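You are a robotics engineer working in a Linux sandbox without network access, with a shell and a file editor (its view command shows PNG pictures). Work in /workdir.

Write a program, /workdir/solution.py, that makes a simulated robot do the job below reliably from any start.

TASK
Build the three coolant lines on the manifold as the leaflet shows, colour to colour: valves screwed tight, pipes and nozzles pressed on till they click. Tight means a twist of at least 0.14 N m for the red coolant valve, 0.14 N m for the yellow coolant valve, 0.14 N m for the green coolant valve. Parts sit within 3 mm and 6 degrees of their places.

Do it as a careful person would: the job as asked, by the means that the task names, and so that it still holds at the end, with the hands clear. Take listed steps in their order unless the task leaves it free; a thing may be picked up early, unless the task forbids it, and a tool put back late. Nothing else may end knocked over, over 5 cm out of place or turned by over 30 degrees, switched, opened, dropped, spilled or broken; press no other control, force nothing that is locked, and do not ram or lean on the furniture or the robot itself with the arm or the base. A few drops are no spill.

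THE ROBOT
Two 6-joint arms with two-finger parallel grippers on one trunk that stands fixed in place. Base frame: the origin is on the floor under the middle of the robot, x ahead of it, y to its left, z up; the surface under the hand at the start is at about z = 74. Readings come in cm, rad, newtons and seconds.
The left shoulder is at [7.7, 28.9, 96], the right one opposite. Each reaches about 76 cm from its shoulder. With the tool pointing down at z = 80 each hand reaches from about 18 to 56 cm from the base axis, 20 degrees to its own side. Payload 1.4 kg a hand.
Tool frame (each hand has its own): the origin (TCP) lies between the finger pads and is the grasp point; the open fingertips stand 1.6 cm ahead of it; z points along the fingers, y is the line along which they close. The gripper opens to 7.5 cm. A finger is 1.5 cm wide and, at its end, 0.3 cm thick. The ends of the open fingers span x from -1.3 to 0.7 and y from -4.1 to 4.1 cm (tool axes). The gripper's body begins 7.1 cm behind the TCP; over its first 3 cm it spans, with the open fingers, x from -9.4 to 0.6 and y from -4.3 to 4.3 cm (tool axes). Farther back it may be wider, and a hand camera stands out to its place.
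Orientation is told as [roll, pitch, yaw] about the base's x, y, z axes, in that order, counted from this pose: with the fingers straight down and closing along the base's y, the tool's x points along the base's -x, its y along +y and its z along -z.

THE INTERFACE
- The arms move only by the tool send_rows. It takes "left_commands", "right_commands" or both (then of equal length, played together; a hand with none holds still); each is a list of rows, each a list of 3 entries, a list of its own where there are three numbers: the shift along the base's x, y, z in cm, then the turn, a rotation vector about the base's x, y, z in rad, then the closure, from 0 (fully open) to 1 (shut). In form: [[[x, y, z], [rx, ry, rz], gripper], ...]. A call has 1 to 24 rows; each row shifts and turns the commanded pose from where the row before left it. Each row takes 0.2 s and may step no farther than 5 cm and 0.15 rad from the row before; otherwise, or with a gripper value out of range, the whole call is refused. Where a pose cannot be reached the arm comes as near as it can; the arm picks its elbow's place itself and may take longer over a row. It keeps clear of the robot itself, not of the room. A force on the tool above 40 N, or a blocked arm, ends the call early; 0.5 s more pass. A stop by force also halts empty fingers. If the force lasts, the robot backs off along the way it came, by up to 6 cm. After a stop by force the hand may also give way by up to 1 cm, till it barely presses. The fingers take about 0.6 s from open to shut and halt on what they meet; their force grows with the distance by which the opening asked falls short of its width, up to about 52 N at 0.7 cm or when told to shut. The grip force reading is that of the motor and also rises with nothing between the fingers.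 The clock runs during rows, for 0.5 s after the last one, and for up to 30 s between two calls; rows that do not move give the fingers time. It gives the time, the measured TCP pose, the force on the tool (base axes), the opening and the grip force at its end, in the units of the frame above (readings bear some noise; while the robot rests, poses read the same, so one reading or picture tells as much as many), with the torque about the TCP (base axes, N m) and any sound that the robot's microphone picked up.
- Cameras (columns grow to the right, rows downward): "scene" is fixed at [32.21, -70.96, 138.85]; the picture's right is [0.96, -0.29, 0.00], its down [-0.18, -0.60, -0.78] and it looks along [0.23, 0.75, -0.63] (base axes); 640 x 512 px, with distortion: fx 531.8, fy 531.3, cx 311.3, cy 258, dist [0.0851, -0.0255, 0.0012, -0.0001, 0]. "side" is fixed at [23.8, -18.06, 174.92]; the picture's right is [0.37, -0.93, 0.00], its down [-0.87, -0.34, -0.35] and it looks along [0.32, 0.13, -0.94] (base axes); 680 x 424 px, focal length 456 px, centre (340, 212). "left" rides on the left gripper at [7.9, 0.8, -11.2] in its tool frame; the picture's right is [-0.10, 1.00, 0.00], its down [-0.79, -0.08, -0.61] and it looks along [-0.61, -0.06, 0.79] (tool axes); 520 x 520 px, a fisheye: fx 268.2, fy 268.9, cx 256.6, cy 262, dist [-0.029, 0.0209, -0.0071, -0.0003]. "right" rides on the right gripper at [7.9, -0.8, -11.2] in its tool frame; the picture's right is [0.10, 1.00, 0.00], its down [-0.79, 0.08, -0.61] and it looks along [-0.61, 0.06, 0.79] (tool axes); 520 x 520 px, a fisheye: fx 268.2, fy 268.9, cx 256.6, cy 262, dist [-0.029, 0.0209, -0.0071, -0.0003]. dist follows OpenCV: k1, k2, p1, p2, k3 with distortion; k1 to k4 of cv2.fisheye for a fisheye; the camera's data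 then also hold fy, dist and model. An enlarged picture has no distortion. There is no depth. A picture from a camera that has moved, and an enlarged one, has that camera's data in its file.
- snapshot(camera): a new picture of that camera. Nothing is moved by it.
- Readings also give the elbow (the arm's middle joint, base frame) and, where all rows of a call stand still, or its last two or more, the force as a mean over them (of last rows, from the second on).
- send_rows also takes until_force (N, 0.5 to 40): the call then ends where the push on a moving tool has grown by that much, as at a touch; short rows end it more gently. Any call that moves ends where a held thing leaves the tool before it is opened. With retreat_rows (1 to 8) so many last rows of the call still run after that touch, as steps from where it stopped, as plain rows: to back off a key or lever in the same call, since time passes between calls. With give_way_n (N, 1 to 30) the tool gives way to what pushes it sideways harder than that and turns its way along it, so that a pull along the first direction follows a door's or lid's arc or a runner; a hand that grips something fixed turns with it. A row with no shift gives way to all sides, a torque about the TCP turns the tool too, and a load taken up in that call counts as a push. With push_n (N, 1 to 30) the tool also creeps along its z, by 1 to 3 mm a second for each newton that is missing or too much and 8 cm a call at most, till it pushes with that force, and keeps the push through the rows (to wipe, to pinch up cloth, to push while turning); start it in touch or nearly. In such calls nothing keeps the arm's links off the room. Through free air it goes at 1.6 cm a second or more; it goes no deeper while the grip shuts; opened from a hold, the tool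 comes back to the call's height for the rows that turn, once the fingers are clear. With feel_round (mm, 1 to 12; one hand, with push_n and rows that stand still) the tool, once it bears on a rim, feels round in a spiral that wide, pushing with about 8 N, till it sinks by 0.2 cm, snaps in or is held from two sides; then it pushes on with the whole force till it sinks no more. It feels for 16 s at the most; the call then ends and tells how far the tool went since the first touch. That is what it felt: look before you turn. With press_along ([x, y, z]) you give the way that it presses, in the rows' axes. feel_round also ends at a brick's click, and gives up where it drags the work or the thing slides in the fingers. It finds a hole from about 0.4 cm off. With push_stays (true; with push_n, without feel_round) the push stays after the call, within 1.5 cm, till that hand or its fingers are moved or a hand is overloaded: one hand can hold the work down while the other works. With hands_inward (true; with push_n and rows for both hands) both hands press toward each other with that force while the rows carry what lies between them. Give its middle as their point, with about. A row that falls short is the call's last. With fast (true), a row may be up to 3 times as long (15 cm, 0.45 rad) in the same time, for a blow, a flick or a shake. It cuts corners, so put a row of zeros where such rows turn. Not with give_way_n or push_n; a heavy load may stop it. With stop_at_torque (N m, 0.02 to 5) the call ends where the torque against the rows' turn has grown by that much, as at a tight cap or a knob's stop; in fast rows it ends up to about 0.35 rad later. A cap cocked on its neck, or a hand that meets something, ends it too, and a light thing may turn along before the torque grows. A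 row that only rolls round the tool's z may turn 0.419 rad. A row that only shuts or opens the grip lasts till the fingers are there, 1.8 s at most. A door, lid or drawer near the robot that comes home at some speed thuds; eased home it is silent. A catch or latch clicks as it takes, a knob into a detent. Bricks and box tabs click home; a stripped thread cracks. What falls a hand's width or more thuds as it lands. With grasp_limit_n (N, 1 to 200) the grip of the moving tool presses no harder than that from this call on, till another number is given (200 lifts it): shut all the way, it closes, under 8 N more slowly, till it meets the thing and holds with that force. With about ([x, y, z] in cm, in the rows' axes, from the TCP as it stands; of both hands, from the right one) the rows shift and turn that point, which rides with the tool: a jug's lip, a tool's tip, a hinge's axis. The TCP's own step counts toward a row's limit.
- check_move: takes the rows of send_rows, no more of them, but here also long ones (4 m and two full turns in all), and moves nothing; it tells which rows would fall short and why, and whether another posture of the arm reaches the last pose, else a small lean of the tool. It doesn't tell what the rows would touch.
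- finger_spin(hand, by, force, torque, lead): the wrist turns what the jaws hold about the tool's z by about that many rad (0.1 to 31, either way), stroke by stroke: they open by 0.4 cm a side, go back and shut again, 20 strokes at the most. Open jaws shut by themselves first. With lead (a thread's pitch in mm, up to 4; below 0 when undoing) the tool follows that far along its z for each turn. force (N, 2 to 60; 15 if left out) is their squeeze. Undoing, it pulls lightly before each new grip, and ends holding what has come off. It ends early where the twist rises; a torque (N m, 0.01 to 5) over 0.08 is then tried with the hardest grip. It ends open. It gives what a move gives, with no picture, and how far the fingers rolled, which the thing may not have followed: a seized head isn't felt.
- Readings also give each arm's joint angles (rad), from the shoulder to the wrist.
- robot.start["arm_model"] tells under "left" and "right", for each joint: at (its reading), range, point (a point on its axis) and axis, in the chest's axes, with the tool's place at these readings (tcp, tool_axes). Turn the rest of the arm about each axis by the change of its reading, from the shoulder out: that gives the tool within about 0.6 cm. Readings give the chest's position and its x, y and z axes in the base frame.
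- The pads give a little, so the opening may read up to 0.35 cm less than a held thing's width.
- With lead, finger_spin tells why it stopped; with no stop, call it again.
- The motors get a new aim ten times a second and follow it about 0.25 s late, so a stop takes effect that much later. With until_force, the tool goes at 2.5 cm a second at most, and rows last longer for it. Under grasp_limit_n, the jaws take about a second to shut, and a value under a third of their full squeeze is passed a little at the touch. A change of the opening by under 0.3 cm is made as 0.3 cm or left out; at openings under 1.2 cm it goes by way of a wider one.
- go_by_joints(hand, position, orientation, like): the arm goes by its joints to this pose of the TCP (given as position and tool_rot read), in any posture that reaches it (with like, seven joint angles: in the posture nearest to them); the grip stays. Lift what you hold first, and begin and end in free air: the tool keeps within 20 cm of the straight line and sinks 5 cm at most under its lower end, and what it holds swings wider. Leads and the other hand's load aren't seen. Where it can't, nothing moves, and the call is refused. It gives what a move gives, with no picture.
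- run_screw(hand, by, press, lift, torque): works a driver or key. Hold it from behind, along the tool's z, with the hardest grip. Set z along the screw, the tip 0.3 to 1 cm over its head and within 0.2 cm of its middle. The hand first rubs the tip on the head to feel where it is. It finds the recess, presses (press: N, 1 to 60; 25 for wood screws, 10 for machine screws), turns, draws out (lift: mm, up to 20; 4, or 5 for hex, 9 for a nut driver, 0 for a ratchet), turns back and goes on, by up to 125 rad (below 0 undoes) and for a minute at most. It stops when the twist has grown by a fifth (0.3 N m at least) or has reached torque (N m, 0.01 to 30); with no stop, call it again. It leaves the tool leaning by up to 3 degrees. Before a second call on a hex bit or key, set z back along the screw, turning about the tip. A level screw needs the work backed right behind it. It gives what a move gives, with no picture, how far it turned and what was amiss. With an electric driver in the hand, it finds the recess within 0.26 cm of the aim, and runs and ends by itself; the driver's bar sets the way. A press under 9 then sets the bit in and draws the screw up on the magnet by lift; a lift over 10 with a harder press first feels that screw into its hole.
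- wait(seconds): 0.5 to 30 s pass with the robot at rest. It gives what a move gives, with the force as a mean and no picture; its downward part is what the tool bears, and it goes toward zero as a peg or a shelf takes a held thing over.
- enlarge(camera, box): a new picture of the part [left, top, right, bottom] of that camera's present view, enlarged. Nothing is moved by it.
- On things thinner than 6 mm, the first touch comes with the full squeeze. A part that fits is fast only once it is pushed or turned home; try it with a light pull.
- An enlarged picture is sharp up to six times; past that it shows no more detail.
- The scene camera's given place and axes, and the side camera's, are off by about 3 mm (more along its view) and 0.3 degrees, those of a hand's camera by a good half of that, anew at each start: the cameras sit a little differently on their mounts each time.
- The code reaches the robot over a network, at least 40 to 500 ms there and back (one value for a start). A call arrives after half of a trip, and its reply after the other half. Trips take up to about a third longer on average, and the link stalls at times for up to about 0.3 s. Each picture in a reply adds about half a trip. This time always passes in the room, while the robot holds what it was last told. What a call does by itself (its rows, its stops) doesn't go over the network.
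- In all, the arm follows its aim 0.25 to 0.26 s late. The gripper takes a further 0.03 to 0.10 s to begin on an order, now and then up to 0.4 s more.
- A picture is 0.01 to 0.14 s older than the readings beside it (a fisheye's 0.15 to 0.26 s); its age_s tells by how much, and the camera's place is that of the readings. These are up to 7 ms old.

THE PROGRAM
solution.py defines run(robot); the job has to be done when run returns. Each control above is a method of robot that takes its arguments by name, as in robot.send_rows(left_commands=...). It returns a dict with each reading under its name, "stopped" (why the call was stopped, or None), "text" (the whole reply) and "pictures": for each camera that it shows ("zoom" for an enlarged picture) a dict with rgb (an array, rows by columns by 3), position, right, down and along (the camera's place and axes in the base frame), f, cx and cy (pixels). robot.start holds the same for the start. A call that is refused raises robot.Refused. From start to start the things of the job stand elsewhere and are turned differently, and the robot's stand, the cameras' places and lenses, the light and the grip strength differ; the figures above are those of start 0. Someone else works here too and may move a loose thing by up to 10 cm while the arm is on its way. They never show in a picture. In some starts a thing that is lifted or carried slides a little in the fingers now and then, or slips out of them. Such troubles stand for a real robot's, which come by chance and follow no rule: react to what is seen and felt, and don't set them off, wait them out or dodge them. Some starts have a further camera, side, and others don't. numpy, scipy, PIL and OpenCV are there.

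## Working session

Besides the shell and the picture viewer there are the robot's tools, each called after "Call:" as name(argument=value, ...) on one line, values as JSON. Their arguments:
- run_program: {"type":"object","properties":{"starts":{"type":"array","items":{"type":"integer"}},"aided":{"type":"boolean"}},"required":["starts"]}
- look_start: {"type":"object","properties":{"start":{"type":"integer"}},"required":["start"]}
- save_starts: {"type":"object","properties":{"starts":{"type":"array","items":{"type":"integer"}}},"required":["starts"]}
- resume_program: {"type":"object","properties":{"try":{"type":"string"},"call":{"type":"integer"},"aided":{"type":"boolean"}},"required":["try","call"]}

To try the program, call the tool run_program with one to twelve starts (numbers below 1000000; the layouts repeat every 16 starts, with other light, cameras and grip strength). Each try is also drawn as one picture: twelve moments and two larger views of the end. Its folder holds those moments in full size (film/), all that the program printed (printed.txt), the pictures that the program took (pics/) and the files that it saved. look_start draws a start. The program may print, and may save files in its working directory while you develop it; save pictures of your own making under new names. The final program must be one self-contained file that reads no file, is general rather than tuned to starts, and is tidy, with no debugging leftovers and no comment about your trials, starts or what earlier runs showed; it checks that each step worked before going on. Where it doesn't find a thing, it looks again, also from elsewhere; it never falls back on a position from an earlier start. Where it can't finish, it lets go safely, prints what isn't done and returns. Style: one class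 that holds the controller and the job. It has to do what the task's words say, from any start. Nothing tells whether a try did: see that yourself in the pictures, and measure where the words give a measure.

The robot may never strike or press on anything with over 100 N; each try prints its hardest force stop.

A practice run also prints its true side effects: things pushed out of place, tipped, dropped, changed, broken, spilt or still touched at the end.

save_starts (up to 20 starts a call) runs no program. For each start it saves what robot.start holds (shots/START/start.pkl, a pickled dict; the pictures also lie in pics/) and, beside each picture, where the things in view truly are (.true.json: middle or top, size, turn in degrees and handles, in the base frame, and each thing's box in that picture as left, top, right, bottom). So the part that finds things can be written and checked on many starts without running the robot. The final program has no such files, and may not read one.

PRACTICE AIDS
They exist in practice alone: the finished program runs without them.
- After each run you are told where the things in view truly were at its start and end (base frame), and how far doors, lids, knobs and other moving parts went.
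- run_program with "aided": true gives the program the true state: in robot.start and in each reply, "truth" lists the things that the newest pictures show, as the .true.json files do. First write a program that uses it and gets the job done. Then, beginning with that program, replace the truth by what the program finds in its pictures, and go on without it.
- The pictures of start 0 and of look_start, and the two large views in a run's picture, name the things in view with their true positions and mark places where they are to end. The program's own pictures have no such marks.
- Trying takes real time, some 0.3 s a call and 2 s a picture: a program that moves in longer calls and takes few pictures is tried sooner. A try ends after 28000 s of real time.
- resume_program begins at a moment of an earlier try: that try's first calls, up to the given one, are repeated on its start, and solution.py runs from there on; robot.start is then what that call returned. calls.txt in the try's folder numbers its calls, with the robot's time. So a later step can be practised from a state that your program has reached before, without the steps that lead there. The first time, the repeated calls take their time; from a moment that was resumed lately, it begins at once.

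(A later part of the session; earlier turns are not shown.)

```bash
cd /workdir/dev; cat src/g_job.py
```

```text
    # ------------------------------------------------------------ planning

    def part(self, colour, kind):
        return next(part for part in self.parts if (part.colour, part.kind) == (colour, kind))

    def support(self, part):
        """The part that this one is pressed on; None for a valve."""
        return self.part(part.colour, KINDS[KINDS.index(part.kind) - 1]) if part.kind != 'valve' else None

    def due(self, part):
        """Whether what the part goes on is ready for it."""
        return not part.mounted and (part.kind == 'valve' or self.support(part).mounted)

    def seat(self, part):
        """Where the part's foot belongs."""
        below = self.support(part)
        if below is None:
            return PORTS[part.colour] - THREAD_LENGTH * Z
        if not below.mounted:
            return self.seat(below) + (below.shape.length - SOCKET_DEPTH) * Z
        return carry(below.frame, (below.shape.length - SOCKET_DEPTH) * Z)

    @contextmanager
    def foreseeing(self, part):
        """Counts the parts that come before this one as standing in their places already."""
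        turn_of = list(SHAPES).index((part.colour, part.kind))
        self.foreseen = [placed(other, pose(place=self.seat(other))) for other in self.parts[:turn_of] if not other.mounted]
        try:
            yield
        finally:
            self.foreseen = []

    def posture_costs(self, arm, hands, openings, *skipped):
        """For each pose of the hand, a cost that grows as joints near their limits, the arm nears
        things or the leaflet blocks its camera; infinite where it can't be."""
        costs = np.full(len(hands), np.inf)
        near = leeway(solve_joints(arm.root, hands)) > -0.15
        if near.any():
            joints = joints_for(arm, hands[near])
            free = leeway(joints)
            balls = self.arm_balls(arm, joints, np.broadcast_to(openings, len(hands))[near], hands[near])
            gaps = self.room(arm, balls, *skipped)
            costs[near] = np.where((free > 0.03) & (gaps > 0.15),
                                   5 * np.maximum(0.3 - free, 0) + 6 * np.maximum(0.55 - gaps, 0)
                                   + 0.5 * np.maximum(1.2 - gaps, 0), np.inf)
            sightlines = carry(hands[near], np.linspace(arm.mount[:3, 3], 3 * Z, 8))
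            costs[near] += 3 * (leaflet_distance(self.leaflet, sightlines).min(1) < 0)
        return costs

    def mounting_poses(self, arm, part, grip, width):
        """The part's seated poses, turned clockwise all round, and their costs with this grip."""
        seats = pose(spin(Z, np.arange(0, -360, -10) * DEG), self.seat(part))
        hands = seats @ grip
        costs = np.maximum(self.posture_costs(arm, hands, width + 1.5, part),
                           self.posture_costs(arm, shifted(hands, 3.5 * Z), width + 1.5, part))
        return seats, costs + 0.8 * np.abs(solve_joints(arm.root, hands)[:, 5])

    def mounting_costs(self, arm, part):
        """The stations and slants of the grips that the arm can mount the part with, and their costs."""
        stations, slants = MOUNTING_GRIPS[part.kind]
        costs = {(station, slant): 0.25 * (i + j) + self.mounting_poses(
            arm, part, grip_across(station, slant * DEG, 0.5, 0.0), 2.6)[1].min()
                 for i, station in enumerate(stations) for j, slant in enumerate(slants)}
        return {key: cost for key, cost in costs.items() if cost < np.inf}

    def plan_pick(self, arm, part, grips, near=None):
        """The best way for the arm to take the part with one of these grips, if there is any; given
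        a pose of the hand, grips near it are preferred."""
        hands, plans = part.frame @ grips.poses, []
        ways = -hands[:, :3, 2] if part.frame[2, 2] > 0.8 else np.tile(Z, (len(hands), 1))
        detours = 0 if near is None else length((hands - near).reshape(-1, 16) * np.tile([1, 1, 1, 0.2], 4))
        for spare, extra in ((1.8, 0), (0.9, 0.8)):
            openings = np.minimum(grips.widths + spare, FULL_OPENING)
            costs = grips.costs + extra + detours + self.posture_costs(arm, hands, openings)
            plans += [Record(arm=arm, hand=hands[i], way=ways[i], opening=openings[i], width=grips.widths[i],
                             doubt=grips.doubts[i], cost=costs[i]) for i in np.argsort(costs)[:40] if costs[i] < np.inf]
        for plan in sorted(plans, key=lambda plan: plan.cost):
            approach = shifted(plan.hand, np.outer((1, 2, 3.5, 5.5), plan.way))
            if (self.posture_costs(arm, approach, plan.opening).max() < np.inf
                    and self.posture_costs(arm, plan.hand[None], plan.width, part)[0] < np.inf):
                return plan
        return None

    def best_pick(self, part, grips_for, arms):
        """The best plan of any of these arms. It keeps the function that gives an arm's grips."""
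        plans = [self.plan_pick(arm, part, grips_for(arm)) for arm in arms]
        plan = min(filter(None, plans), key=lambda plan: plan.cost, default=None)
        if plan:
            plan.grips_for = grips_for
        return plan

    def plan_mounting_pick(self, part):
        with self.foreseeing(part):
            costs = {name: self.mounting_costs(arm, part) for name, arm in self.arms.items()}
            return self.best_pick(part, lambda arm: mounting_grips(part, costs[arm.name]),
                                  [arm for name, arm in self.arms.items() if costs[name]])

    def plan_moving_pick(self, part):
        return self.best_pick(part, lambda arm: moving_grips(part), self.arms.values())

    def plan_rake(self, arm, part):
        """The best way to draw the part with the shut fingers to more room or within reach. Fingers
        that only lie on it stop before their tips pass its top, where they would shoot it away."""
        ways, centre = circle(1, 0, 24), middle(part)
        trails = part_balls_at(part) + np.pad(ways[:, None] * np.arange(5)[:, None], ((0, 0), (0, 0), (0, 1)))[:, :, None]
        gaps = self.room(arm, trails, part, floor=False)
        far = np.maximum(length((trails[..., :2].mean(2) - arm.root[:2, 3])), 58)
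        gains = np.where(gaps.min(1) > np.minimum(gaps[:, 0], 0.3) - 0.15,
                         gaps[:, -1] - gaps[:, 0] + 2 * (far[:, 0] - far[:, -1]), 0)
        picks = self.random.choice(np.argsort(-gains)[:7], 30000)
        lean, aside, roll, behind, beside = self.random.uniform(
            [0, -0.9, -2, 0.5, -3], [1.3, 0.9, 2, 2 + part.shape.length / 2, 3], (len(picks), 5)).T
        tips = centre - ways[picks] * behind[:, None] + np.cross(Z, ways[picks]) * beside[:, None]
        bearing = np.arctan2(*(centre - arm.root[:3, 3])[1::-1])
        rotations = spin(Z, bearing + aside) @ spin(Y, np.pi - lean) @ spin(Z, roll)
        hands = pose(rotations, tips + 3 * Z - rotations @ FINGERTIP)
        kept = np.flatnonzero((gains[picks] > 0.5) & (leeway(solve_joints(arm.root, shifted(hands, -3 * Z))) > 0))[:2000]
        if not len(kept):
            return None
        hands, ways, gains = hands[kept], ways[picks[kept]], gains[picks[kept]]
        for _ in range(6):
            balls = carry_balls(hands, hand_balls(0))
            hands[:, 2, 3] -= np.minimum(gap_to_part(balls, part), np.min(balls[..., 2] - balls[..., 3], 1) - 0.3)
        balls = carry_balls(shifted(hands, 1.5 * ways), hand_balls(0))
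        depths = balls[..., 3] - part_distance(part, balls[..., :3].reshape(-1, 3)).reshape(len(balls), -1)
        bites, touch = depths.max(1), balls[np.arange(len(balls)), depths.argmax(1), :3]
        overhangs = carry(hands, FINGERTIP) - centre
        strokes = np.clip(-1.6 * np.sum(overhangs * ways, 1) + 5 * (overhangs[:, 2] < 0.4), 0.5, 5)
        costs = (self.posture_costs(arm, hands, 0, part) - 6 * np.minimum(bites, 0.8) - 0.6 * gains - 1.5 * strokes
                 + 1.2 * np.abs(np.cross(touch - centre, ways)[:, 2]))
        for i in np.argsort(costs)[:60]:
            path = shifted(hands[i], np.array([2 * ways[i], 4 * ways[i], 2 * Z, 5 * Z]))
            if costs[i] < np.inf and bites[i] > 0.15 and self.posture_costs(arm, path, 0, part).max() < np.inf:
                return Record(arm=arm, hand=hands[i], way=ways[i], stroke=strokes[i], cost=costs[i])
        return None

    def free_places(self, arm, part):
        """Poses in which the part could lie on free table, and what each costs the arm that takes
        it from there to mount it."""
        radius = max(3.5, part.shape.length / 2)
        spots = np.array(list(product(range(-30, 19, 3), range(-45, 46, 3), [radius])))
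        spots = spots[np.abs(length(spots[:, :2] - arm.root[:2, 3]) - 40) < 12]
        gaps = self.room(arm, np.c_[spots, spots[:, 2]][:, None], floor=False)
        spots, gaps = spots[gaps > 1.2], gaps[gaps > 1.2]
        headings = lying(part, np.arange(0, 360, 15) * DEG)
        places = centred(part, headings, spots[:, None] * [1, 1, 0] + part.shape.height * Z).reshape(-1, 4, 4)
        costs = np.full(len(places), 12.0)
        for other in self.arms.values():
            for (station, slant), cost in self.mounting_costs(other, part).items():
                joints = solve_joints(other.root, places @ grip_across(station, slant * DEG, 0.5, 0.0))
                costs = np.minimum(costs, cost + 12 * np.maximum(0.45 - leeway(joints), 0) + 0.4 * np.abs(joints[:, 5]))
        return places, costs + np.repeat(1.5 * (3 - gaps), len(headings))

    def plan_put_down(self, arm, height):
        """Poses of the hand that lay the held part this high over the table, best first."""
        part, grip = arm.held, inverse(arm.grip)
        places, costs = self.free_places(arm, part)
        vertices, hands, totals = np.vstack([solid for _, solid in part.shape.solids]), [], []
        for tilt in np.arange(-45, 46, 15) * DEG:
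            rolled = places @ pose(spin(Z, tilt - np.arctan2(grip[1, 2], grip[0, 2])))
            lever = rolled[0, 2, 1] * (part.kind == 'valve')
            hands.append(shifted(rolled, (height - carry(rolled[0], vertices)[:, 2].min()) * Z) @ grip)
            totals.append(costs + abs(tilt) + 2 * abs(lever) + 3 * (lever < -0.45))
        hands, totals = np.concatenate(hands), np.concatenate(totals)
        totals += 12 * np.maximum(0.35 - leeway(solve_joints(arm.root, hands)), 0)
        best = np.argsort(totals)[:600]
        totals = totals[best] + np.maximum(*(self.posture_costs(arm, shifted(hands[best], rise * Z), arm.opening + 1.5)
                                             for rise in (0.25, 5)))
        return hands[best[np.argsort(totals)[:np.sum(totals < np.inf)]]]

    # ------------------------------------------------------------ picking and putting down

    def go_to(self, arm, hand):
        ensure(self.travel(arm, joints_for(arm, hand)), 'the arm found no free way')

    def check_place(self, arm, part):
        """Finds the part anew from close by. Gives how far it lies from where it was expected."""
        point, others, radius = middle(part), self.known_parts(part), part.shape.length / 2 + 3.5
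        expected, fixed = part.frame, self.close_views(self.fixed_cameras, point, radius)
        self.measure(arm, [self.picture(arm.name)] + fixed, [part],
                     [freedom([part], spread_of([0.3, 0.3, 0.15], 4 * DEG), point)], 1.0)
        views = self.close_views([arm.name], point, radius) + fixed
        for view in views:
            self.weigh_for(view, part.colour, others)
        trial = max((fitted(views, part, frame, others) for frame in (expected, part.frame)),
                    key=lambda trial: trial.score)
        part.frame, part.score = None, 0.55
        if trial.score < 0.68 and trial.share < 0.7:
            self.recognise(views, point, [part])
            self.search_upright([arm.name] + self.fixed_cameras, [(part, expected[:3, 3])] * int(expected[2, 2] > 0.9))
        if trial.score > part.score - 0.05 or part.frame is None and trial.share > 0.6:
            part.frame, part.score = trial.frame, trial.score
        ensure(part.frame is not None, 'it is no longer where it was seen')
        return middle(part) - point

    def pick(self, part, plan):
        """Takes the part and lifts it. The plan is made anew after each look. Gives the arm."""
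        arm, grips_for = plan.arm, plan.grips_for
        self.take_turn(arm)
        self.set_jaws(arm, plan.opening)
        self.go_to(arm, shifted(plan.hand, 5.5 * plan.way))
        for height in (5.5, 3.0):
            self.glide(arm, shifted(plan.hand, height * plan.way), free=True)
            ensure(length(self.check_place(arm, part)) < 3, 'it has been moved')
            plan = self.plan_pick(arm, part, grips_for(arm), plan.hand)
            ensure(plan, 'it can not be gripped as it lies')
            twist = twist_between(arm.hand, shifted(plan.hand, height * plan.way))
            if length(twist[3:]) > 0.3 or length(twist[:3]) > 2:
                self.go_to(arm, shifted(plan.hand, 5.5 * plan.way))
        self.set_jaws(arm, plan.opening)
        self.settle(arm, shifted(plan.hand, 2.6 * plan.way), 0.15)
        for height in (0.5, 0, 0):
            self.glide(arm, shifted(plan.hand, height * plan.way), 0.7)
        self.set_jaws(arm, 0)
        if abs(arm.opening + 0.15 - plan.width) > 0.9 + plan.doubt or arm.opening < 0.4:
            self.set_jaws(arm, plan.opening)
            self.glide(arm, shifted(arm.hand, 5.5 * plan.way))
            ensure(False, 'the fingers missed it')
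        arm.held, part.holder, arm.grip = part, arm.name, inverse(plan.hand) @ part.frame
        self.glide(arm, shifted(arm.hand, 4 * Z), 1.0)
        self.measure_grip(arm, 1.0)
        return arm

    def measure_grip(self, arm, doubt, support=None):
        """Measures how the part lies in the fingers, with this much (cm) doubt; if it isn't found
        so, it is sought as far as it may have slid."""
        part, results = arm.held, []
        point = middle(part) if part.kind != 'pipe' else carry(part.frame, 3 * Z)
        for sought in (False, True):
            views = [self.picture(arm.name)] + self.close_views([arm.name] + self.fixed_cameras, point, 7)
            if sought:
                frames, scores, doubt = arm.hand @ SLIDES @ arm.grip, -0.03 * length((SLIDES - np.eye(4)).reshape(-1, 16)), 1
                for view in views[:1] + [view for view in views if view.camera != arm.name]:
                    view = shrunk(view, min(1, 10 / pixels_per_cm(view, point)))
                    self.weigh_for(view, part.colour, self.known_parts(part))
                    scores += [likeness(view, placed(part, frame))[0] for frame in frames]
                part.frame = frames[scores.argmax()]
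            axes = block_diag(arm.hand[:3, :3], arm.hand[:3, :3])
            spread = axes @ spread_of(doubt * np.array([0.35, 0.2, 0.35]), doubt * np.array([4, 8, 4]) * DEG) @ axes.T
            freedoms = [freedom([part], spread, arm.hand[:3, 3])]
            if support is not None:
                freedoms.append(freedom([support], spread_of(0.02, 0.3 * DEG), support.frame[:3, 3]))
            self.measure(arm, views, [part] + [support] * bool(support), freedoms, 0.3 + 0.4 * doubt)
            results.append((part.share, arm.grip))
            if part.share > 0.48:
                break
        share, arm.grip = max(results, key=lambda result: result[0])
        part.frame = arm.hand @ arm.grip
        ensure(share > 0.28, 'it has shifted in the fingers')

    def let_go(self, arm, way):
        """Opens the fingers and draws the hand back this way."""
        part, arm.held, part.holder = arm.held, None, None
        self.set_jaws(arm, arm.opening + 1.6)
        self.glide(arm, shifted(arm.hand, way), 1.0)

    def put_down(self, arm):
        """Lays the held part where it can best be taken for mounting."""
        for height in (0.1, 1.2, 3):
            hands, costs = self.plan_put_down(arm, height)[:160:20], []
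            for hand in hands:
                plan = self.plan_mounting_pick(placed(arm.held, shifted(hand, (0.1 - height) * Z) @ arm.grip))
                costs.append(plan.cost if plan else 9)
                if costs[-1] < 2:
                    break
            for hand in hands[np.argsort(costs, kind='stable')]:
                if self.travel(arm, joints_for(arm, shifted(hand, 4 * Z))):
                    part = arm.held
                    self.glide(arm, shifted(hand, 0.7 * Z), 0.7, free=True)
                    self.glide(arm, hand, 0.7)
                    self.let_go(arm, 5 * Z)
                    part.frame = shifted(part.frame, (0.1 - height) * Z)
                    return
        ensure(False, 'no place was found to lay it')

    def rake(self, part):
        """Draws the part a few cm over the table with the shut fingertips."""
        plan = min(filter(None, (self.plan_rake(arm, part) for arm in self.arms.values())),
                   key=lambda plan: plan.cost, default=None)
        ensure(plan, 'no hand can get at it')
        arm = plan.arm
        self.take_turn(arm)
        self.set_jaws(arm, 0)
        self.go_to(arm, shifted(plan.hand, 5 * Z))
        self.glide(arm, shifted(plan.hand, 3 * Z), free=True)
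        shift = self.check_place(arm, part)
        if length(shift) < 1:
            start = shifted(plan.hand, shift)
            self.settle(arm, shifted(start, 1.2 * Z), 0.2)
            self.glide(arm, start, 0.4)
            self.follow(arm, shifted(start, np.outer(np.r_[0, 0, 0:plan.stroke:0.3], plan.way)), force=-1.5 * Z)
            self.glide(arm, shifted(start, plan.stroke * plan.way + 5 * Z), 1.0)
            part.frame = shifted(part.frame, 0.6 * plan.stroke * plan.way)
            self.check_place(arm, part)

    # ------------------------------------------------------------ mounting

    def insert(self, arm, seat, mouth, rest):
        """Lowers the held part toward its seated pose, past the mouth (of the port or over the
        ball) at this height above it and down to where it comes to rest."""
        part, support = arm.held, self.support(arm.held)
        self.go_to(arm, shifted(seat, (mouth + 2.5) * Z) @ inverse(arm.grip))
        self.measure_grip(arm, 0.8, support)
        for _ in range(6):
            self.settle(arm, shifted(seat, (mouth + 1.0) * Z) @ inverse(arm.grip), 0.25)
            self.measure_grip(arm, 0.4, support)
            for _ in range(4):
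                self.glide(arm, shifted(seat, (mouth + 0.5) * Z) @ inverse(arm.grip))
                if length((part.frame - seat)[:2, 3]) < 0.1:
                    break
            self.glide(arm, shifted(seat, rest * Z) @ inverse(arm.grip), 0.3)
            self.glide(arm, shifted(seat, (rest - 0.2) * Z) @ inverse(arm.grip), 0.3)
            if (part.frame - seat)[2, 3] < mouth - 0.25:
                return
        ensure(False, 'it does not go into its place')

    def push(self, arm, force):
        """Pushes the held part down with this force for a moment."""
        lead = lead_for(chain(arm.root, arm.joints), -force * Z, arm.held.frame[:3, 3])
        self.send(arm, arm.aim + np.outer([0.3, 0.55, 0.8, 1, 1, 1, 0.5, 0, 0], lead))

    def press_on(self, arm):
        """Presses the held pipe or nozzle on its ball till it clicks."""
        part = arm.held
        seats, costs = self.mounting_poses(arm, part, inverse(arm.grip), arm.opening)
        ensure(costs.min() < np.inf, 'it can not be mounted with this grip')
        seat, self.clicked = seats[costs.argmin()], False
        self.insert(arm, seat, SOCKET_DEPTH, 0.25)
        for force in (18, 23, 28):
            if not self.clicked:
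                self.push(arm, force)
            self.glide(arm, seat @ inverse(arm.grip))
            if self.clicked:
                part.frame, part.mounted = seat, True
                return self.let_go(arm, -5 * arm.hand[:3, 2])
            self.measure_grip(arm, 0.6, self.support(part))
        ensure(False, 'it did not click')

    def start_thread(self, arm):
        """Sets the held valve into its port and gives it a first turn."""
        valve = arm.held
        seats, costs = self.mounting_poses(arm, valve, inverse(arm.grip), arm.opening)
        seats = seats[longest_run(costs < costs.min() + 1.2)]
        ensure(len(seats) > 2, 'it can not be mounted with this grip')
        self.insert(arm, seats[0], THREAD_LENGTH, THREAD_LEFT)
        self.follow(arm, shifted(seats, THREAD_LEFT * Z) @ inverse(arm.grip), force=-5 * Z)
        self.glide(arm, shifted(seats[-1], THREAD_LEFT * Z) @ inverse(arm.grip))
        valve.frame = shifted(seats[-1], THREAD_LEFT * Z)
        self.let_go(arm, 5 * Z)
        valve.in_port = True

    def look_at_valve(self, arm, valve):
        """Measures how deep the valve is in its port and where its lever points."""
        views = self.close_views([arm.name] + self.fixed_cameras, middle(valve), 7)
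        find_lever(views, valve)
        spread = spread_of([1e-3, 1e-3, 0.15], [1e-4, 1e-4, 5 * DEG])
        self.measure(arm, views, [valve], [freedom([valve], spread, valve.frame[:3, 3])], 0.4)

    def plan_sweep(self, arm, valve):
        """Poses of the hand round the valve's body, along the longest clockwise turn that it can make."""
        sweeps = []
        for lean in (30, 20, 40, 10, 50, 0):
            hands = pose(spin(Z, np.arange(0, -360, -5) * DEG), self.seat(valve)) @ grip_across(3.6, lean * DEG, 0.3, 0.0)
            sweeps.append(hands[longest_run(self.posture_costs(arm, hands, SWEEP_OPENING, valve) < 0.8)])
        return max(sweeps, key=len)

    def tighten(self, valve):
        """Screws the valve in, stroke by stroke, till it withstands the full twist."""
        sweep, arm = max(((self.plan_sweep(arm, valve), arm) for arm in self.arms.values()), key=lambda way: len(way[0]))
        ensure(len(sweep) > 20, 'no hand has room to turn it')
        self.take_turn(arm)
        self.set_jaws(arm, SWEEP_OPENING)
        self.go_to(arm, shifted(sweep[0], 5 * Z))
        self.look_at_valve(arm, valve)
        if valve.share < 0.4:
            valve.frame, valve.in_port = None, False
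        ensure(valve.in_port, 'it does not stand in its port')
        for _ in range(24):
            hands = shifted(sweep, valve.frame[:3, 3] - self.seat(valve))
            lever_sides = np.abs(hands[:-5, :3, 1] @ valve.frame[:3, 1])
            first = np.argmax(lever_sides <= max(np.sin(25 * DEG), lever_sides.min()))
            self.follow(arm, hands[np.linspace(0, first, first // 2 + 2).astype(int)])
            self.settle(arm, hands[first], 0.2)
            self.set_jaws(arm, 0)
            ensure(1.2 < arm.opening < 3.6, 'the fingers missed it')
            held = inverse(arm.hand) @ valve.frame
            stopped = not self.follow(arm, hands[first + 1:], stop_at_torque=TWIST)
            turned = twist_between(valve.frame, arm.hand @ held)[3:]
            valve.frame = valve.frame @ pose(spin(Z, turned[2]))
            valve.mounted = stopped and self.withstands_twist(arm, valve)
            self.set_jaws(arm, SWEEP_OPENING)
            if valve.mounted:
                self.glide(arm, shifted(arm.hand, 5 * Z))
                self.look_at_valve(arm, valve)
                valve.mounted = valve.frame[2, 3] - self.seat(valve)[2] < 0.12
                return ensure(valve.mounted, 'it is stuck above its seat')
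            now = np.argmax(hands[:, :3, 1] @ arm.hand[:3, 1])
            self.follow(arm, hands[np.linspace(now, 0, now // 2 + 2).astype(int)], free=True)
            self.look_at_valve(arm, valve)
        ensure(False, 'it does not get tight')

    def withstands_twist(self, arm, valve):
        """Twists the gripped valve on a little at a time. Tells whether it took the full twist."""
        start, axis, twist = arm.hand, valve.frame[:3, 3], 0
        for angle in np.arange(3, 16, 3) * DEG:
            self.follow(arm, [moved(start, np.r_[0, 0, 0, -angle * Z], axis)])
            self.send(arm, [arm.aim] * 3)
            twist = arm.load[5] + np.cross(arm.hand[:3, 3] - axis, arm.load[:3])[2] / 100
            if twist > TWIST:
                break
        self.send(arm, [arm.motors])
        return twist > TWIST

    # ------------------------------------------------------------ the whole job

    def remoteness(self, part):
        return np.inf if part.frame is None else min(length(middle(part) - arm.root[:3, 3]) for arm in self.arms.values())

    def relocate(self, part):
        """Lays the part in a handier place; where it can't be gripped, a neighbour is cleared away
        or it is drawn free."""
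        part.moves += 1
        plan = self.plan_moving_pick(part)
        if plan and plan.cost < (9, 4, np.inf)[part.misses % 3]:
            return self.put_down(self.pick(part, plan))
        for other in self.known_parts(part):
            if not (other.mounted or other.in_port) and gap_to_part(part_balls_at(part), other) < 2:
                plan = self.plan_moving_pick(other)
                if plan:
                    return self.put_down(self.pick(other, plan))
        return self.rake(part)

    def handy_pick(self, part):
        """Finds the part and moves it till it can be taken for mounting. Gives the plan for that."""
        for _ in range(7):
            self.search_table()
            ensure(part.frame is not None or self.survey([part]), 'it was not found')
            plan = None if part.in_port else self.plan_mounting_pick(part)
            if part.in_port or plan and plan.cost < 3 + part.moves - part.misses % 2:
                part.handy = True
                return plan
            self.relocate(part)
        ensure(False, 'it could not be laid handily')

    def mount(self, part):
        plan = None if part.in_port else self.handy_pick(part)
        if plan:
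            (self.start_thread if part.kind == 'valve' else self.press_on)(self.pick(part, plan))
        if part.in_port:
            self.tighten(part)

    def clear_hands(self):
        """Lays down what a hand still holds, lets go of what is fast and parks both arms."""
        for arm in self.arms.values():
            for _ in range(3):
                with suppress(RuntimeError):
                    if arm.held:
                        self.glide(arm, shifted(arm.hand, 3 * Z))
                        self.put_down(arm)
            if arm.closure == 1 and arm.opening > 0.5 and not arm.held:
                self.set_jaws(arm, SWEEP_OPENING)
        for arm in self.arms.values():
            for _ in range(2):
                if not self.park(arm):
                    self.glide(arm, shifted(arm.hand, 5 * Z))

    def attempt(self, step, part):
        """Takes a step with the part. After trouble, it tells of it and clears the hands."""
        try:
            step(part)
        except Exception as trouble:
            print(f'The {part.colour} {part.kind}: {trouble}.')
            part.misses += 1
            self.clear_hands()

    def build(self):
        try:
            self.prepare()
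            for part in sorted(self.parts, key=self.remoteness) * 3:
                if not part.handy:
                    self.attempt(self.handy_pick, part)
            for kind in KINDS:
                for part in self.parts * 5:
                    if part.kind == kind and self.due(part):
                        self.attempt(self.mount, part)
            self.clear_hands()
        except Exception as trouble:
            print(f'Stopped: {trouble}.')
        for part in self.parts:
            if not part.mounted:
                print(f'Not done: the {part.colour} {part.kind} is not mounted.')
```

```bash
cd /workdir/dev; cat dbg.py; cat x20.py; cat x25.py; cat lg.sh; cat t13.py; cat lib.py; ls ../runs | tail -20; nproc; free -g
```

```text
import pickle, time, traceback, os
np.set_printoptions(precision=2, suppress=True, linewidth=200)
LOG = open('log.txt', 'w')
NOW = [0]
MAX_TROUBLES = [99]
def log(*a):
    print('%6.1f' % NOW[0], *a, file=LOG, flush=True)
SHOT = [0]
def shot(view, job, tag, bodies=None):
    im = np.ascontiguousarray(np.uint8(view.image[:, :, ::-1]))
    edge = cv2.dilate(view.hidden, np.ones((3, 3))) > view.hidden
    im[edge] = (255, 0, 255)
    parts = job.known_parts()
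    for P, _, _ in outlines_in(view, [FIXED] + parts, parts):
        if len(P):
            for u in project(view, P): cv2.circle(im, tuple(int(x) for x in np.rint(u)), 0, (255, 255, 0), -1)
    SHOT[0] += 1
    cv2.imwrite('v%04d_%03d_%s_%s.jpg' % (NOW[0], SHOT[0], view.camera, tag), im, [1, 88])
def tw(t): return np.r_[t[:3], t[3:] / DEG]
def pp(part):
    if part.frame is None: return '%s %s ?' % (part.colour, part.kind)
    u = part.frame[:3, 2]
    return '%s %s %s head %.0f slope %.0f sc %.2f' % (part.colour, part.kind, middle(part), np.arctan2(u[1], u[0]) / DEG, np.arcsin(np.clip(u[2], -1, 1)) / DEG, part.score)
class Spy:
    def __init__(s, robot): s.r = robot; s.start = robot.start; s.Refused = robot.Refused; s.n = 0
    def __getattr__(s, k):
        f = getattr(s.r, k)
        def g(**kw):
            r = f(**kw); s.n += 1
            NOW[0] = r.get('time_s', NOW[0])
            extra = [l for l in r['text'].split('\n') if l and not l.startswith(('left_', 'right_', 'time_s', 'chest', 'right joints', 'left joints', 'stops so far'))]
            if k not in ('snapshot', 'enlarge') and (r.get('stopped') or extra): log('  call', s.n, k, 'STOP' if r.get('stopped') else '', r.get('stopped') or '', extra)
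            return r
        return g
class Dbg(CoolantLines):
    def measure(self, arm, views, *a, **k):
        before = arm.hand; r = super().measure(arm, views, *a, **k)
        log('measure', arm.name, [v.camera for v in views], r[0], 'fix', FIXED.found, round(FIXED.share, 2), 'own %.2f' % views[0].share, 'hand', tw(twist_between(before, r[1])), [(b.colour, b.kind, b.found, round(b.share, 2)) for b in (a[0] if a else k.get('bodies', ()))])
        for v in views: shot(v, self, 'm')
        return r
    def recognise(self, views, point, wanted):
        colour = wanted[0].colour; t = time.process_time(); old = [p.frame for p in self.parts]; r = super().recognise(views, point, wanted)
        log('recognise', [v.camera for v in views], colour, [p.kind for p in wanted], point, [pp(p) for p, o in zip(self.parts, old) if p.frame is not o], '%.1fs' % (time.process_time() - t))
        for view in views: shot(view, self, colour)
        return r
    def search_upright(self, *a):
        old = [p.frame for p in self.parts]; super().search_upright(*a)
        new = [pp(p) for p, o in zip(self.parts, old) if p.frame is not o]
        if new: log('upright', new)
    def pick(self, part, plan):
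        log('PICK', pp(part), pl(plan, part)); r = super().pick(part, plan); log('picked', r.opening); return r
    def plan_pick(self, arm, part, grips, near=None):
        r = super().plan_pick(arm, part, grips, near)
        if near is not None: log('replan', pl(r, part))
        return r
    def put_down(self, arm):
        part = arm.held; super().put_down(arm); log('PUT', pp(part))
    def rake(self, part):
        log('RAKE', pp(part)); super().rake(part); log('raked', pp(part))
    def plan_rake(self, a, p):
        q = super().plan_rake(a, p)
        if q: log('rake plan', a.name, 'cost %.1f stroke %.2f' % (q.cost, q.stroke), 'way', q.way[:2], 'tip', carry(q.hand, FINGERTIP) - middle(p) * [1, 1, 0], 'lean %.0f' % (np.arccos(-q.hand[2, 2]) / DEG), np.rint(joints_for(a, q.hand) / DEG))
        return q
    def insert(self, arm, seat, *a):
        part = arm.held; log('INSERT', part.colour, part.kind, np.rint(joints_for(arm, seat @ inverse(arm.grip)) / DEG))
        self.seat_now = seat; super().insert(arm, seat, *a); log('inserted', (part.frame - seat)[:3, 3], arm.load)
    def glide(self, arm, goal, step=1.5, **k):
        r = super().glide(arm, goal, step, **k)
        if step == 0.3 and arm.held: log('down', (arm.held.frame - self.seat_now)[:3, 3], arm.load[:3])
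        return r
    def push(self, arm, force):
        super().push(arm, force); log('push', force, self.clicked, arm.held.frame[:3, 3] - self.seat(arm.held))
    def look_at_valve(self, arm, valve):
        before = valve.frame; super().look_at_valve(arm, valve)
        log('valve', valve.colour, 'up %.2f' % (valve.frame[2, 3] - self.seat(valve)[2]), 'lever %.0f' % (np.arctan2(valve.frame[1, 1], valve.frame[0, 1]) / DEG), 'off %.0f' % (twist_between(before, valve.frame)[5] / DEG), 'share %.2f' % valve.share)
    def withstands_twist(self, arm, valve):
        r = super().withstands_twist(arm, valve); log('twist', r, arm.opening); return r
    def attempt(self, step, part):
        self.steps = getattr(self, 'steps', 0) + 1
        if step.__name__ == 'mount' or not hasattr(self, 'saved_at') or self.robot.n > self.saved_at + 12: self.save('%02d' % self.steps); self.saved_at = self.robot.n
        log('STEP', self.steps, step.__name__, pp(part), 'cpu %.0f' % time.process_time())
        def logged(part):
            try: step(part)
            except Exception as e:
                log('TROUBLE', part.colour, part.kind, repr(e) if isinstance(e, RuntimeError) else traceback.format_exc()); raise
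        super().attempt(logged, part)
        if sum(p.misses for p in self.parts) >= MAX_TROUBLES[0]: raise RuntimeError('too many troubles')
    def check_place(self, arm, part):
        r = super().check_place(arm, part); log('check_place', r, pp(part)); return r
    def settle(self, arm, goal, *a, **k):
        n = self.robot.n; r = super().settle(arm, goal, *a, **k); log('settle', r, self.robot.n - n, tw(twist_between(arm.hand, goal))); return r
    def measure_grip(self, arm, *a, **k):
        r = super().measure_grip(arm, *a, **k); g = arm.grip
        log('grip', 'open', arm.opening, 'foot', g[:3, 3], 'slant %.1f skew %.1f' % (np.arctan2(-g[0, 2], -g[2, 2]) / DEG, np.arcsin(g[1, 2]) / DEG), 'foot at', arm.held.frame[:3, 3], 'tilt', arm.held.frame[:2, 2] / DEG); return r
    def route(self, arm, goal):
        t = time.process_time(); r = super().route(arm, goal)
        if r is None or time.process_time() - t > 1: log('route', arm.name, r is not None and len(r), '%.1fs' % (time.process_time() - t), self.arm_room(arm, np.array([arm.joints, goal])))
        return r
    def save(self, tag):
        d = {k: v for k, v in vars(self).items() if k != 'robot'}
        d['lenses'] = {k: Record(**{**vars(v), 'image': None}) for k, v in self.lenses.items()}
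        d['parts'] = self.parts; shapes = [p.shape for p in self.parts]
        for p in self.parts: p.shape = None
        pickle.dump(d, open('state_%s.pkl' % tag, 'wb')); log('SAVED', tag, 'at call', self.robot.n)
        for p, s in zip(self.parts, shapes): p.shape = s
    @classmethod
    def load(cls, robot, path):
        self = cls.__new__(cls); vars(self).update(pickle.load(open(path, 'rb'))); self.robot = robot
        for p in self.parts: p.shape = SHAPES[p.colour, p.kind]
        for a in self.arms.values(): a.adrift = True
        self.moving = True
        return self
def guarded(f):
    def run(robot):
        try: f(Spy(robot))
        except Exception: log(traceback.format_exc()); print(traceback.format_exc()[-150:])
    return run
def pl(plan, part):
    if not plan: return None
    g = inverse(plan.hand) @ part.frame
    return '%s cost %.1f open %.1f w %.1f foot %s slant %.0f lean %.0f q %s' % (plan.arm.name, plan.cost, plan.opening, plan.width, g[:3, 3], np.arctan2(-g[0, 2], -g[2, 2]) / DEG, np.arccos(-plan.hand[2, 2]) / DEG, np.rint(joints_for(plan.arm, plan.hand) / DEG))
@guarded
def run(robot):
    MAX_TROUBLES[0] = 10
    job = Dbg(robot); job.build(); log('END cpu', time.process_time())
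class V(Dbg):
    def send(self, arm, aims, *a, **k):
        r = super().send(arm, aims, *a, **k)
        log('s', len(aims), 'aim', np.rint(arm.aim / DEG), 'lead', (arm.aim - arm.motors) / DEG, 'F', arm.load[:3], 'hand', arm.hand[:3, 3], 'open', arm.opening)
        return r
    def set_jaws(self, arm, opening):
        super().set_jaws(arm, opening)
        if opening == 0:
            for c in [arm.name] + self.fixed_cameras:
                v = self.picture(c, arm.hand[:3, 3], 8 if c == arm.name else 25)
                if v: shot(v, self, 'shut')
    def settle(self, arm, goal, *a, **k):
        r = super().settle(arm, goal, *a, **k)
        for c in self.fixed_cameras: shot(self.picture(c), self, 'settled')
        return r
@guarded
def run(robot):
    far = robot.start['time_s'] > 150
    job = V.load(robot, '/workdir/runs/030_start7/state_06.pkl' if far else '/workdir/runs/030_start13/state_01.pkl')
    job.attempt(job.relocate, job.part('red' if far else 'green', 'valve'))
#!/bin/bash
# lg.sh run pattern before after : compact log view
f=/workdir/runs/$1/log.txt
sed -e "s/\['\(left\|right\|side\|scene\)'[^]]*\]//; s/  */ /g; s/\[ /[/g; s/np.float64//g" $f | if [ -n "$2" ]; then grep -m${5:-1} -B${3:-10} -A${4:-3} -- "$2"; else cat; fi | cut -c1-${W:-190}
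from lib import *
runs={s:f'023_start{s}' for s in range(8)}; runs.update({s:f'024_start{s}' for s in (3,4,8,9,10,11,12,13,14,15)})
def layout(s):
    job=state(runs[s],'survey'); T=truth(s); B=inverse(true_bench(s))
    for a in job.arms.values(): a.sag=np.zeros(6)
    job.foreseen=[]; job.parts.sort(key=lambda p:list(SHAPES).index((p.colour,p.kind)))
    for p in job.parts:
        p.in_port=p.handy=False; p.misses=0
        if p.frame is None:
            t=T[p.colour,p.kind]; p.frame=centred(p,lying(p,(t['yaw']+90)*DEG),carry(B,t['centre']))
    return job
if __name__=='__main__':
  for s in map(int,sys.argv[1:]):
    job=layout(s)
    for p in job.parts:
        plan=job.plan_mounting_pick(p); mv=None
        if not plan or plan.cost>3: mv=job.plan_moving_pick(p)
        f=lambda q:q and '%s %.1f'%(q.arm.name[0],q.cost)
        if (not plan or plan.cost>3) and (not mv or mv.cost>3.2): print(s,pp(p)[:-8],'r=%.0f'%min(length((middle(p)-a.root[:3,3])[:2]) for a in job.arms.values()),'|',f(plan),'|',f(mv), 'XXXXXX' if not(plan or mv) else '')
import glob,pickle,json,sys,time,os
os.makedirs('/tmp/w',exist_ok=True); open('/tmp/w/all.py','w').write(''.join(open(f).read() for f in sorted(glob.glob('/workdir/dev/src/*.py')))); exec(compile(open('/tmp/w/all.py').read(),'/tmp/w/all.py','exec'))
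os.makedirs('/tmp/w',exist_ok=True); _cwd=os.getcwd(); os.chdir('/tmp/w'); exec(compile(open('/workdir/dev/dbg.py').read(),'dbg','exec')); LOG=sys.stdout
def truth(s):
    T={}
    for f in glob.glob(f'/workdir/shots/{s%16}/pics/*.true.json'):
        for t in json.load(open(f))['things']:
            n=t['name'].split(); key=({'short':'red','long':'yellow','medium':'green'}.get(n[0],n[0]),n[-1]); T[key]=t
    return T
def true_bench(s):
    t=truth(s)['yellow','pipe']; R=spin(Z,(t['yaw']+90)*DEG); return pose(R,np.r_[t['centre'][:2],74]-R@[2.5,-19.9,0])
def state(run,tag): return Dbg.load(None,glob.glob(f'/workdir/runs/{run}/state_{tag}.pkl')[0])
def picfile(run,name):
    d=json.load(open(f'/workdir/runs/{run}/pics/{name}.json')); d['rgb']=cv2.imread(f'/workdir/runs/{run}/pics/{name}.png')[:,:,::-1].copy(); return d
def fixed_view(job,run,name):
    d=picfile(run,name); cam=min(job.fixed_cameras,key=lambda c: length(carry(job.bench,job.lenses[c].frame[:3,3])-d['position']))
    return make_view(d,job.lenses[cam].frame,cam)
031_start13
032_start7
033_start13
034_start13
035_start13
035_start2
035_start7
036_start7
037_start160
037_start161
037_start162
037_start163
037_start164
037_start167
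037_start168
037_start169
037_start170
037_start172
038_start0
039_start0
2
               total        used        free      shared  buff/cache   available
Mem:               3           0           3           0           0           3
Swap:              0           0           0
```

```bash
cd /workdir/runs; for s in 160 161 162 163 164 167 168 169 170 172; do echo "== $s"; grep -a "TROUBLE" 037_start$s/log.txt | cut -c1-200; done
```

```text
== 160
 279.8 TROUBLE red valve RuntimeError('the fingers missed it')
 934.7 TROUBLE green valve RuntimeError('it is stuck above its seat')
 980.0 TROUBLE yellow valve RuntimeError('the fingers missed it')
== 161
== 162
 244.2 TROUBLE red pipe RuntimeError('it slipped out of the fingers')
 982.2 TROUBLE yellow valve RuntimeError('it does not go into its place')
== 163
 141.9 TROUBLE green nozzle RuntimeError('it is no longer where it was seen')
 394.6 TROUBLE green valve RuntimeError('it is no longer where it was seen')
 468.9 TROUBLE green valve RuntimeError('it is no longer where it was seen')
 570.8 TROUBLE green valve RuntimeError('the fingers missed it')
1108.5 TROUBLE yellow valve RuntimeError('it can not be mounted with this grip')
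1534.5 TROUBLE yellow pipe RuntimeError('it did not click')
1603.8 TROUBLE red nozzle RuntimeError('the arm found no free way')
1678.3 TROUBLE green nozzle RuntimeError('it did not click')
1835.0 TROUBLE green nozzle Traceback (most recent call last):
1869.5 TROUBLE green nozzle RuntimeError('it can not be mounted with this grip')
== 164
 510.4 TROUBLE red valve RuntimeError('it can not be gripped as it lies')
1802.9 TROUBLE yellow nozzle RuntimeError('the arm found no free way')
== 167
 230.2 TROUBLE red valve RuntimeError('the fingers missed it')
 462.1 TROUBLE red valve RuntimeError('the fingers missed it')
1137.2 TROUBLE yellow valve RuntimeError('it can not be mounted with this grip')
== 168
== 169
 179.8 TROUBLE green valve RuntimeError('it has shifted in the fingers')
 237.0 TROUBLE red valve RuntimeError('it slipped out of the fingers')
 568.7 TROUBLE green nozzle RuntimeError('it could not be laid handily')
 613.6 TROUBLE red valve RuntimeError('it slipped out of the fingers')
1223.7 TROUBLE yellow valve RuntimeError('it can not be mounted with this grip')
1593.4 TROUBLE yellow pipe RuntimeError('it slipped out of the fingers')
1727.1 TROUBLE green nozzle RuntimeError('it can not be gripped as it lies')
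1812.6 TROUBLE green nozzle RuntimeError('it has shifted in the fingers')
== 170
 317.2 TROUBLE yellow valve RuntimeError('it is no longer where it was seen')
 384.4 TROUBLE yellow valve RuntimeError('the arm found no free way')
1465.0 TROUBLE yellow nozzle RuntimeError('the arm found no free way')
== 172
 392.6 TROUBLE green valve RuntimeError('it can not be gripped as it lies')
1438.3 TROUBLE green valve RuntimeError('it is stuck above its seat')
```

```bash
cd /workdir/dev; for s in 163 167 169; do echo == $s; W=230 ./lg.sh 037_start$s "yellow valve RuntimeError('it can not be mounted" 22 1 | grep -v "measure\|settle\|call" ; done
```

```text
== 163
1024.8 valve green up 0.21 lever 57 off -0 share 0.71
1051.8 valve green up 0.15 lever -122 off 1 share 0.73
1071.6 twist True 2.25
1075.3 valve green up 0.06 lever 66 off 2 share 0.71
1075.3 STEP 15 mount yellow valve [-27.04 15.01 1.48] head 60 slope -0 sc 0.75 cpu 234
1075.3 PICK yellow valve [-27.04 15.01 1.48] head 60 slope -0 sc 0.75 left cost 1.4 open 5.0 w 3.2 foot [2.87 -0.44 1.61] slant 68 lean 22 q [-50. 57. 77. 54. 21. -63.]
1089.8 check_place [-0.37 0.14 -0.05] yellow valve [-27.41 15.15 1.42] head 60 slope 2 sc 0.93
1089.8 replan left cost 1.6 open 5.0 w 3.2 foot [2.87 -0.44 1.61] slant 68 lean 20 q [-50. 55. 80. 52. 20. -64.]
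1094.4 check_place [0.06 -0.08 0.28] yellow valve [-27.35 15.07 1.7 ] head 59 slope -2 sc 0.90
1094.4 replan left cost 1.5 open 5.0 w 3.2 foot [2.87 -0.44 1.36] slant 68 lean 24 q [-50. 58. 77. 55. 23. -62.]
1108.5 grip open 3.18 foot [2.82 -0.48 1.64] slant 65.4 skew -0.3 foot at [-28.54 12.78 5.19] tilt [29.63 49.04]
1108.5 picked 3.18
1108.5 TROUBLE yellow valve RuntimeError('it can not be mounted with this grip')
1118.5 PUT yellow valve [-29.71 18.03 1.44] head 45 slope 0 sc 0.90
== 167
1047.4 valve green up 0.21 lever 61 off -1 share 0.69
1074.3 valve green up 0.15 lever -117 off 1 share 0.71
1096.3 twist True 2.23
1100.3 valve green up 0.07 lever 73 off 2 share 0.70
1100.3 STEP 14 mount yellow valve [-27.16 3.1 1.3 ] head 45 slope 0 sc 0.77 cpu 183
1100.3 PICK yellow valve [-27.16 3.1 1.3 ] head 45 slope 0 sc 0.77 left cost 1.6 open 5.0 w 3.2 foot [2.87 -0.44 1.86] slant 68 lean 22 q [-50. 39. 114. 21. 22. -94.]
1118.3 check_place [0.01 -0.22 -0.07] yellow valve [-27.15 2.88 1.24] head 45 slope 1 sc 0.91
1118.3 replan left cost 1.8 open 5.0 w 3.2 foot [2.87 -0.44 1.86] slant 68 lean 21 q [-50. 39. 114. 21. 21. -95.]
1123.1 check_place [0.03 -0.01 -0.07] yellow valve [-27.12 2.87 1.17] head 46 slope 2 sc 0.90
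1123.1 replan left cost 1.7 open 5.0 w 3.2 foot [2.87 -0.44 1.86] slant 68 lean 20 q [-51. 39. 114. 21. 21. -95.]
1137.2 grip open 3.17 foot [2.97 -0.55 1.79] slant 70.9 skew -0.2 foot at [-28.87 0.66 4.84] tilt [40.45 40.57]
1137.2 picked 3.17
1137.2 TROUBLE yellow valve RuntimeError('it can not be mounted with this grip')
1149.6 PUT yellow valve [-18.24 45.02 1.2 ] head -30 slope -0 sc 0.90
== 169
1139.0 valve green up 0.17 lever 62 off -2 share 0.63
1167.2 valve green up 0.11 lever -116 off 2 share 0.68
1187.2 twist True 2.27
1190.8 valve green up 0.08 lever 149 off -6 share 0.58
1190.8 STEP 16 mount yellow valve [-17.9 21.06 1.54] head -90 slope 0 sc 0.79 cpu 217
1190.8 PICK yellow valve [-17.9 21.06 1.54] head -90 slope 0 sc 0.79 left cost 0.8 open 5.0 w 3.2 foot [2.68 -0.44 2. ] slant 60 lean 30 q [-47. 54. 90. 59. -19. 40.]
1208.1 check_place [0.21 -0.19 -0.09] yellow valve [-17.69 20.87 1.45] head -89 slope 1 sc 0.91
1208.1 replan left cost 1.0 open 5.0 w 3.2 foot [2.68 -0.44 2. ] slant 60 lean 29 q [-47. 54. 90. 59. -19. 40.]
1213.0 check_place [0.09 0.08 -0.03] yellow valve [-17.6 20.95 1.42] head -89 slope 1 sc 0.85
1213.0 replan left cost 0.9 open 5.0 w 3.2 foot [2.68 -0.44 2. ] slant 60 lean 29 q [-47. 54. 90. 59. -19. 40.]
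1223.7 grip open 3.3 foot [2.09 -0.15 1.98] slant 62.0 skew -5.8 foot at [-16.69 23.25 5.04] tilt [-4.9 -57.08]
1223.7 picked 3.3
1223.7 TROUBLE yellow valve RuntimeError('it can not be mounted with this grip')
1234.7 PUT yellow valve [-14.3 38.9 1.45] head -46 slope 1 sc 0.85
```

```bash
cd /workdir/dev; W=230 ./lg.sh 037_start163 "green nozzle Traceback" 22 22 | grep -v "measure\|settle"; W=230 ./lg.sh 037_start163 "green nozzle RuntimeError('it can not be mounted" 14 1 | grep -v "measure\|settle"
```

```text
1791.6 grip open 2.23 foot [1.33 -0.07 0.56] slant 82.9 skew -0.1 foot at [0.01 7.45 16.88] tilt [0.54 0.21]
1798.7 down [-0.08 0.09 0.73] [-2.83 -0.7 3.8 ]
1799.9 down [-0.03 0.09 0.51] [-5.59 -2.61 3.4 ]
1799.9 inserted [-0.03 0.09 0.51] [-5.59 -2.61 3.4 -0.02 0.05 0.03]
1802.7 call 1363 send_rows ['heard: snap']
1802.7 push 18 True [-0.05 0. -0.14]
1806.2 SAVED 25 at call 1366
1806.2 STEP 25 mount green nozzle [-26.98 38.91 1.54] head 15 slope 5 sc 0.93 cpu 321
1807.3 PICK green nozzle [-26.98 38.91 1.54] head 15 slope 5 sc 0.93 left cost 1.9 open 4.2 w 2.4 foot [0.8 0. 0.48] slant 88 lean 3 q [-30. 47. 89. 40. 1. -0.]
1820.3 check_place [-0.02 0.19 -0.04] green nozzle [-27. 39.1 1.5] head 14 slope 5 sc 0.93
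1820.3 replan left cost 2.0 open 4.2 w 2.4 foot [0.8 0. 0.73] slant 88 lean 3 q [-30. 47. 88. 40. 1. 1.]
1824.0 check_place [0.02 0. 0.01] green nozzle [-26.97 39.1 1.51] head 14 slope 5 sc 0.90
1824.0 replan left cost 1.9 open 4.2 w 2.4 foot [0.8 0. 0.73] slant 88 lean 3 q [-30. 47. 88. 40. 1. 1.]
1835.0 grip open 2.24 foot [0.64 -0.08 0.78] slant 85.6 skew 1.2 foot at [-28.93 38.55 4.79] tilt [54.81 15.42]
1835.0 picked 2.24
1835.0 INSERT green nozzle [-70. 71. 48. -27. 16. 1.]
1835.0 TROUBLE green nozzle Traceback (most recent call last):
 File "solution.py", line 2088, in logged
 try: step(part)
 ~~~~^^^^^^
 File "solution.py", line 1962, in mount
 (self.start_thread if part.kind == 'valve' else self.press_on)(self.pick(part, plan))
 ~~~~~~~~~~~~~~~~~~~~~~~~~~~~~~~~~~~~~~~~~~~~~~~~~~~~~~~~~~~~~~^^^^^^^^^^^^^^^^^^^^^^^
 File "solution.py", line 1842, in press_on
 self.insert(arm, seat, SOCKET_DEPTH, 0.25)
 ~~~~~~~~~~~^^^^^^^^^^^^^^^^^^^^^^^^^^^^^^^
 File "solution.py", line 2071, in insert
 self.seat_now = seat; super().insert(arm, seat, *a); log('inserted', (part.frame - seat)[:3, 3], arm.load)
 ~~~~~~~~~~~~~~^^^^^^^^^^^^^^^
 File "solution.py", line 1816, in insert
 self.go_to(arm, shifted(seat, (mouth + 2.5) * Z) @ inverse(arm.grip))
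 ~~~~~~~~~~^^^^^^^^^^^^^^^^^^^^^^^^^^^^^^^^^^^^^^^^^^^^^^^^^^^^^^^^^^^
 File "solution.py", line 1688, in go_to
 ensure(self.travel(arm, joints_for(arm, hand)), 'the arm found no free way')
 ~~~~~~~~~~~^^^^^^^^^^^^^^^^^^^^^^^^^^^^
 File "solution.py", line 1121, in travel
 route = self.route(arm, goal)
 File "solution.py", line 2102, in route
 if r is None or time.process_time() - t > 1: log('route', arm.name, r and len(r), '%.1fs' % (time.process_time() - t), self.arm_room(arm, np.array([arm.joints, goal])))
1845.0 PUT green nozzle [-27.24 39.05 1.48] head 15 slope 4 sc 0.90
1847.6 SAVED 26 at call 1404
1847.6 STEP 26 mount green nozzle [-27.24 39.05 1.48] head 15 slope 4 sc 0.90 cpu 326
1848.7 PICK green nozzle [-27.24 39.05 1.48] head 15 slope 4 sc 0.90 left cost 2.0 open 4.2 w 2.4 foot [0.8 0. 0.73] slant 88 lean 2 q [-30. 47. 88. 41. 1. 1.]
1855.1 check_place [-0.12 -0.1 -0.05] green nozzle [-27.36 38.95 1.43] head 13 slope 4 sc 0.93
1855.1 replan left cost 2.0 open 4.2 w 2.4 foot [0.8 0. 0.73] slant 88 lean 2 q [-30. 47. 88. 42. 1. 2.]
1858.7 check_place [0.04 0.01 0.01] green nozzle [-27.32 38.96 1.45] head 13 slope 5 sc 0.90
1858.7 replan left cost 2.0 open 4.2 w 2.4 foot [0.8 0. 0.73] slant 88 lean 3 q [-30. 46. 90. 40. 1. 2.]
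1869.5 grip open 2.25 foot [0.83 -0.09 0.76] slant 85.5 skew 2.2 foot at [-29.32 38.41 4.92] tilt [54.74 15.4 ]
1869.5 picked 2.25
1869.5 TROUBLE green nozzle RuntimeError('it can not be mounted with this grip')
1878.8 PUT green nozzle [-27.36 38.92 1.47] head 15 slope 4 sc 0.90
```

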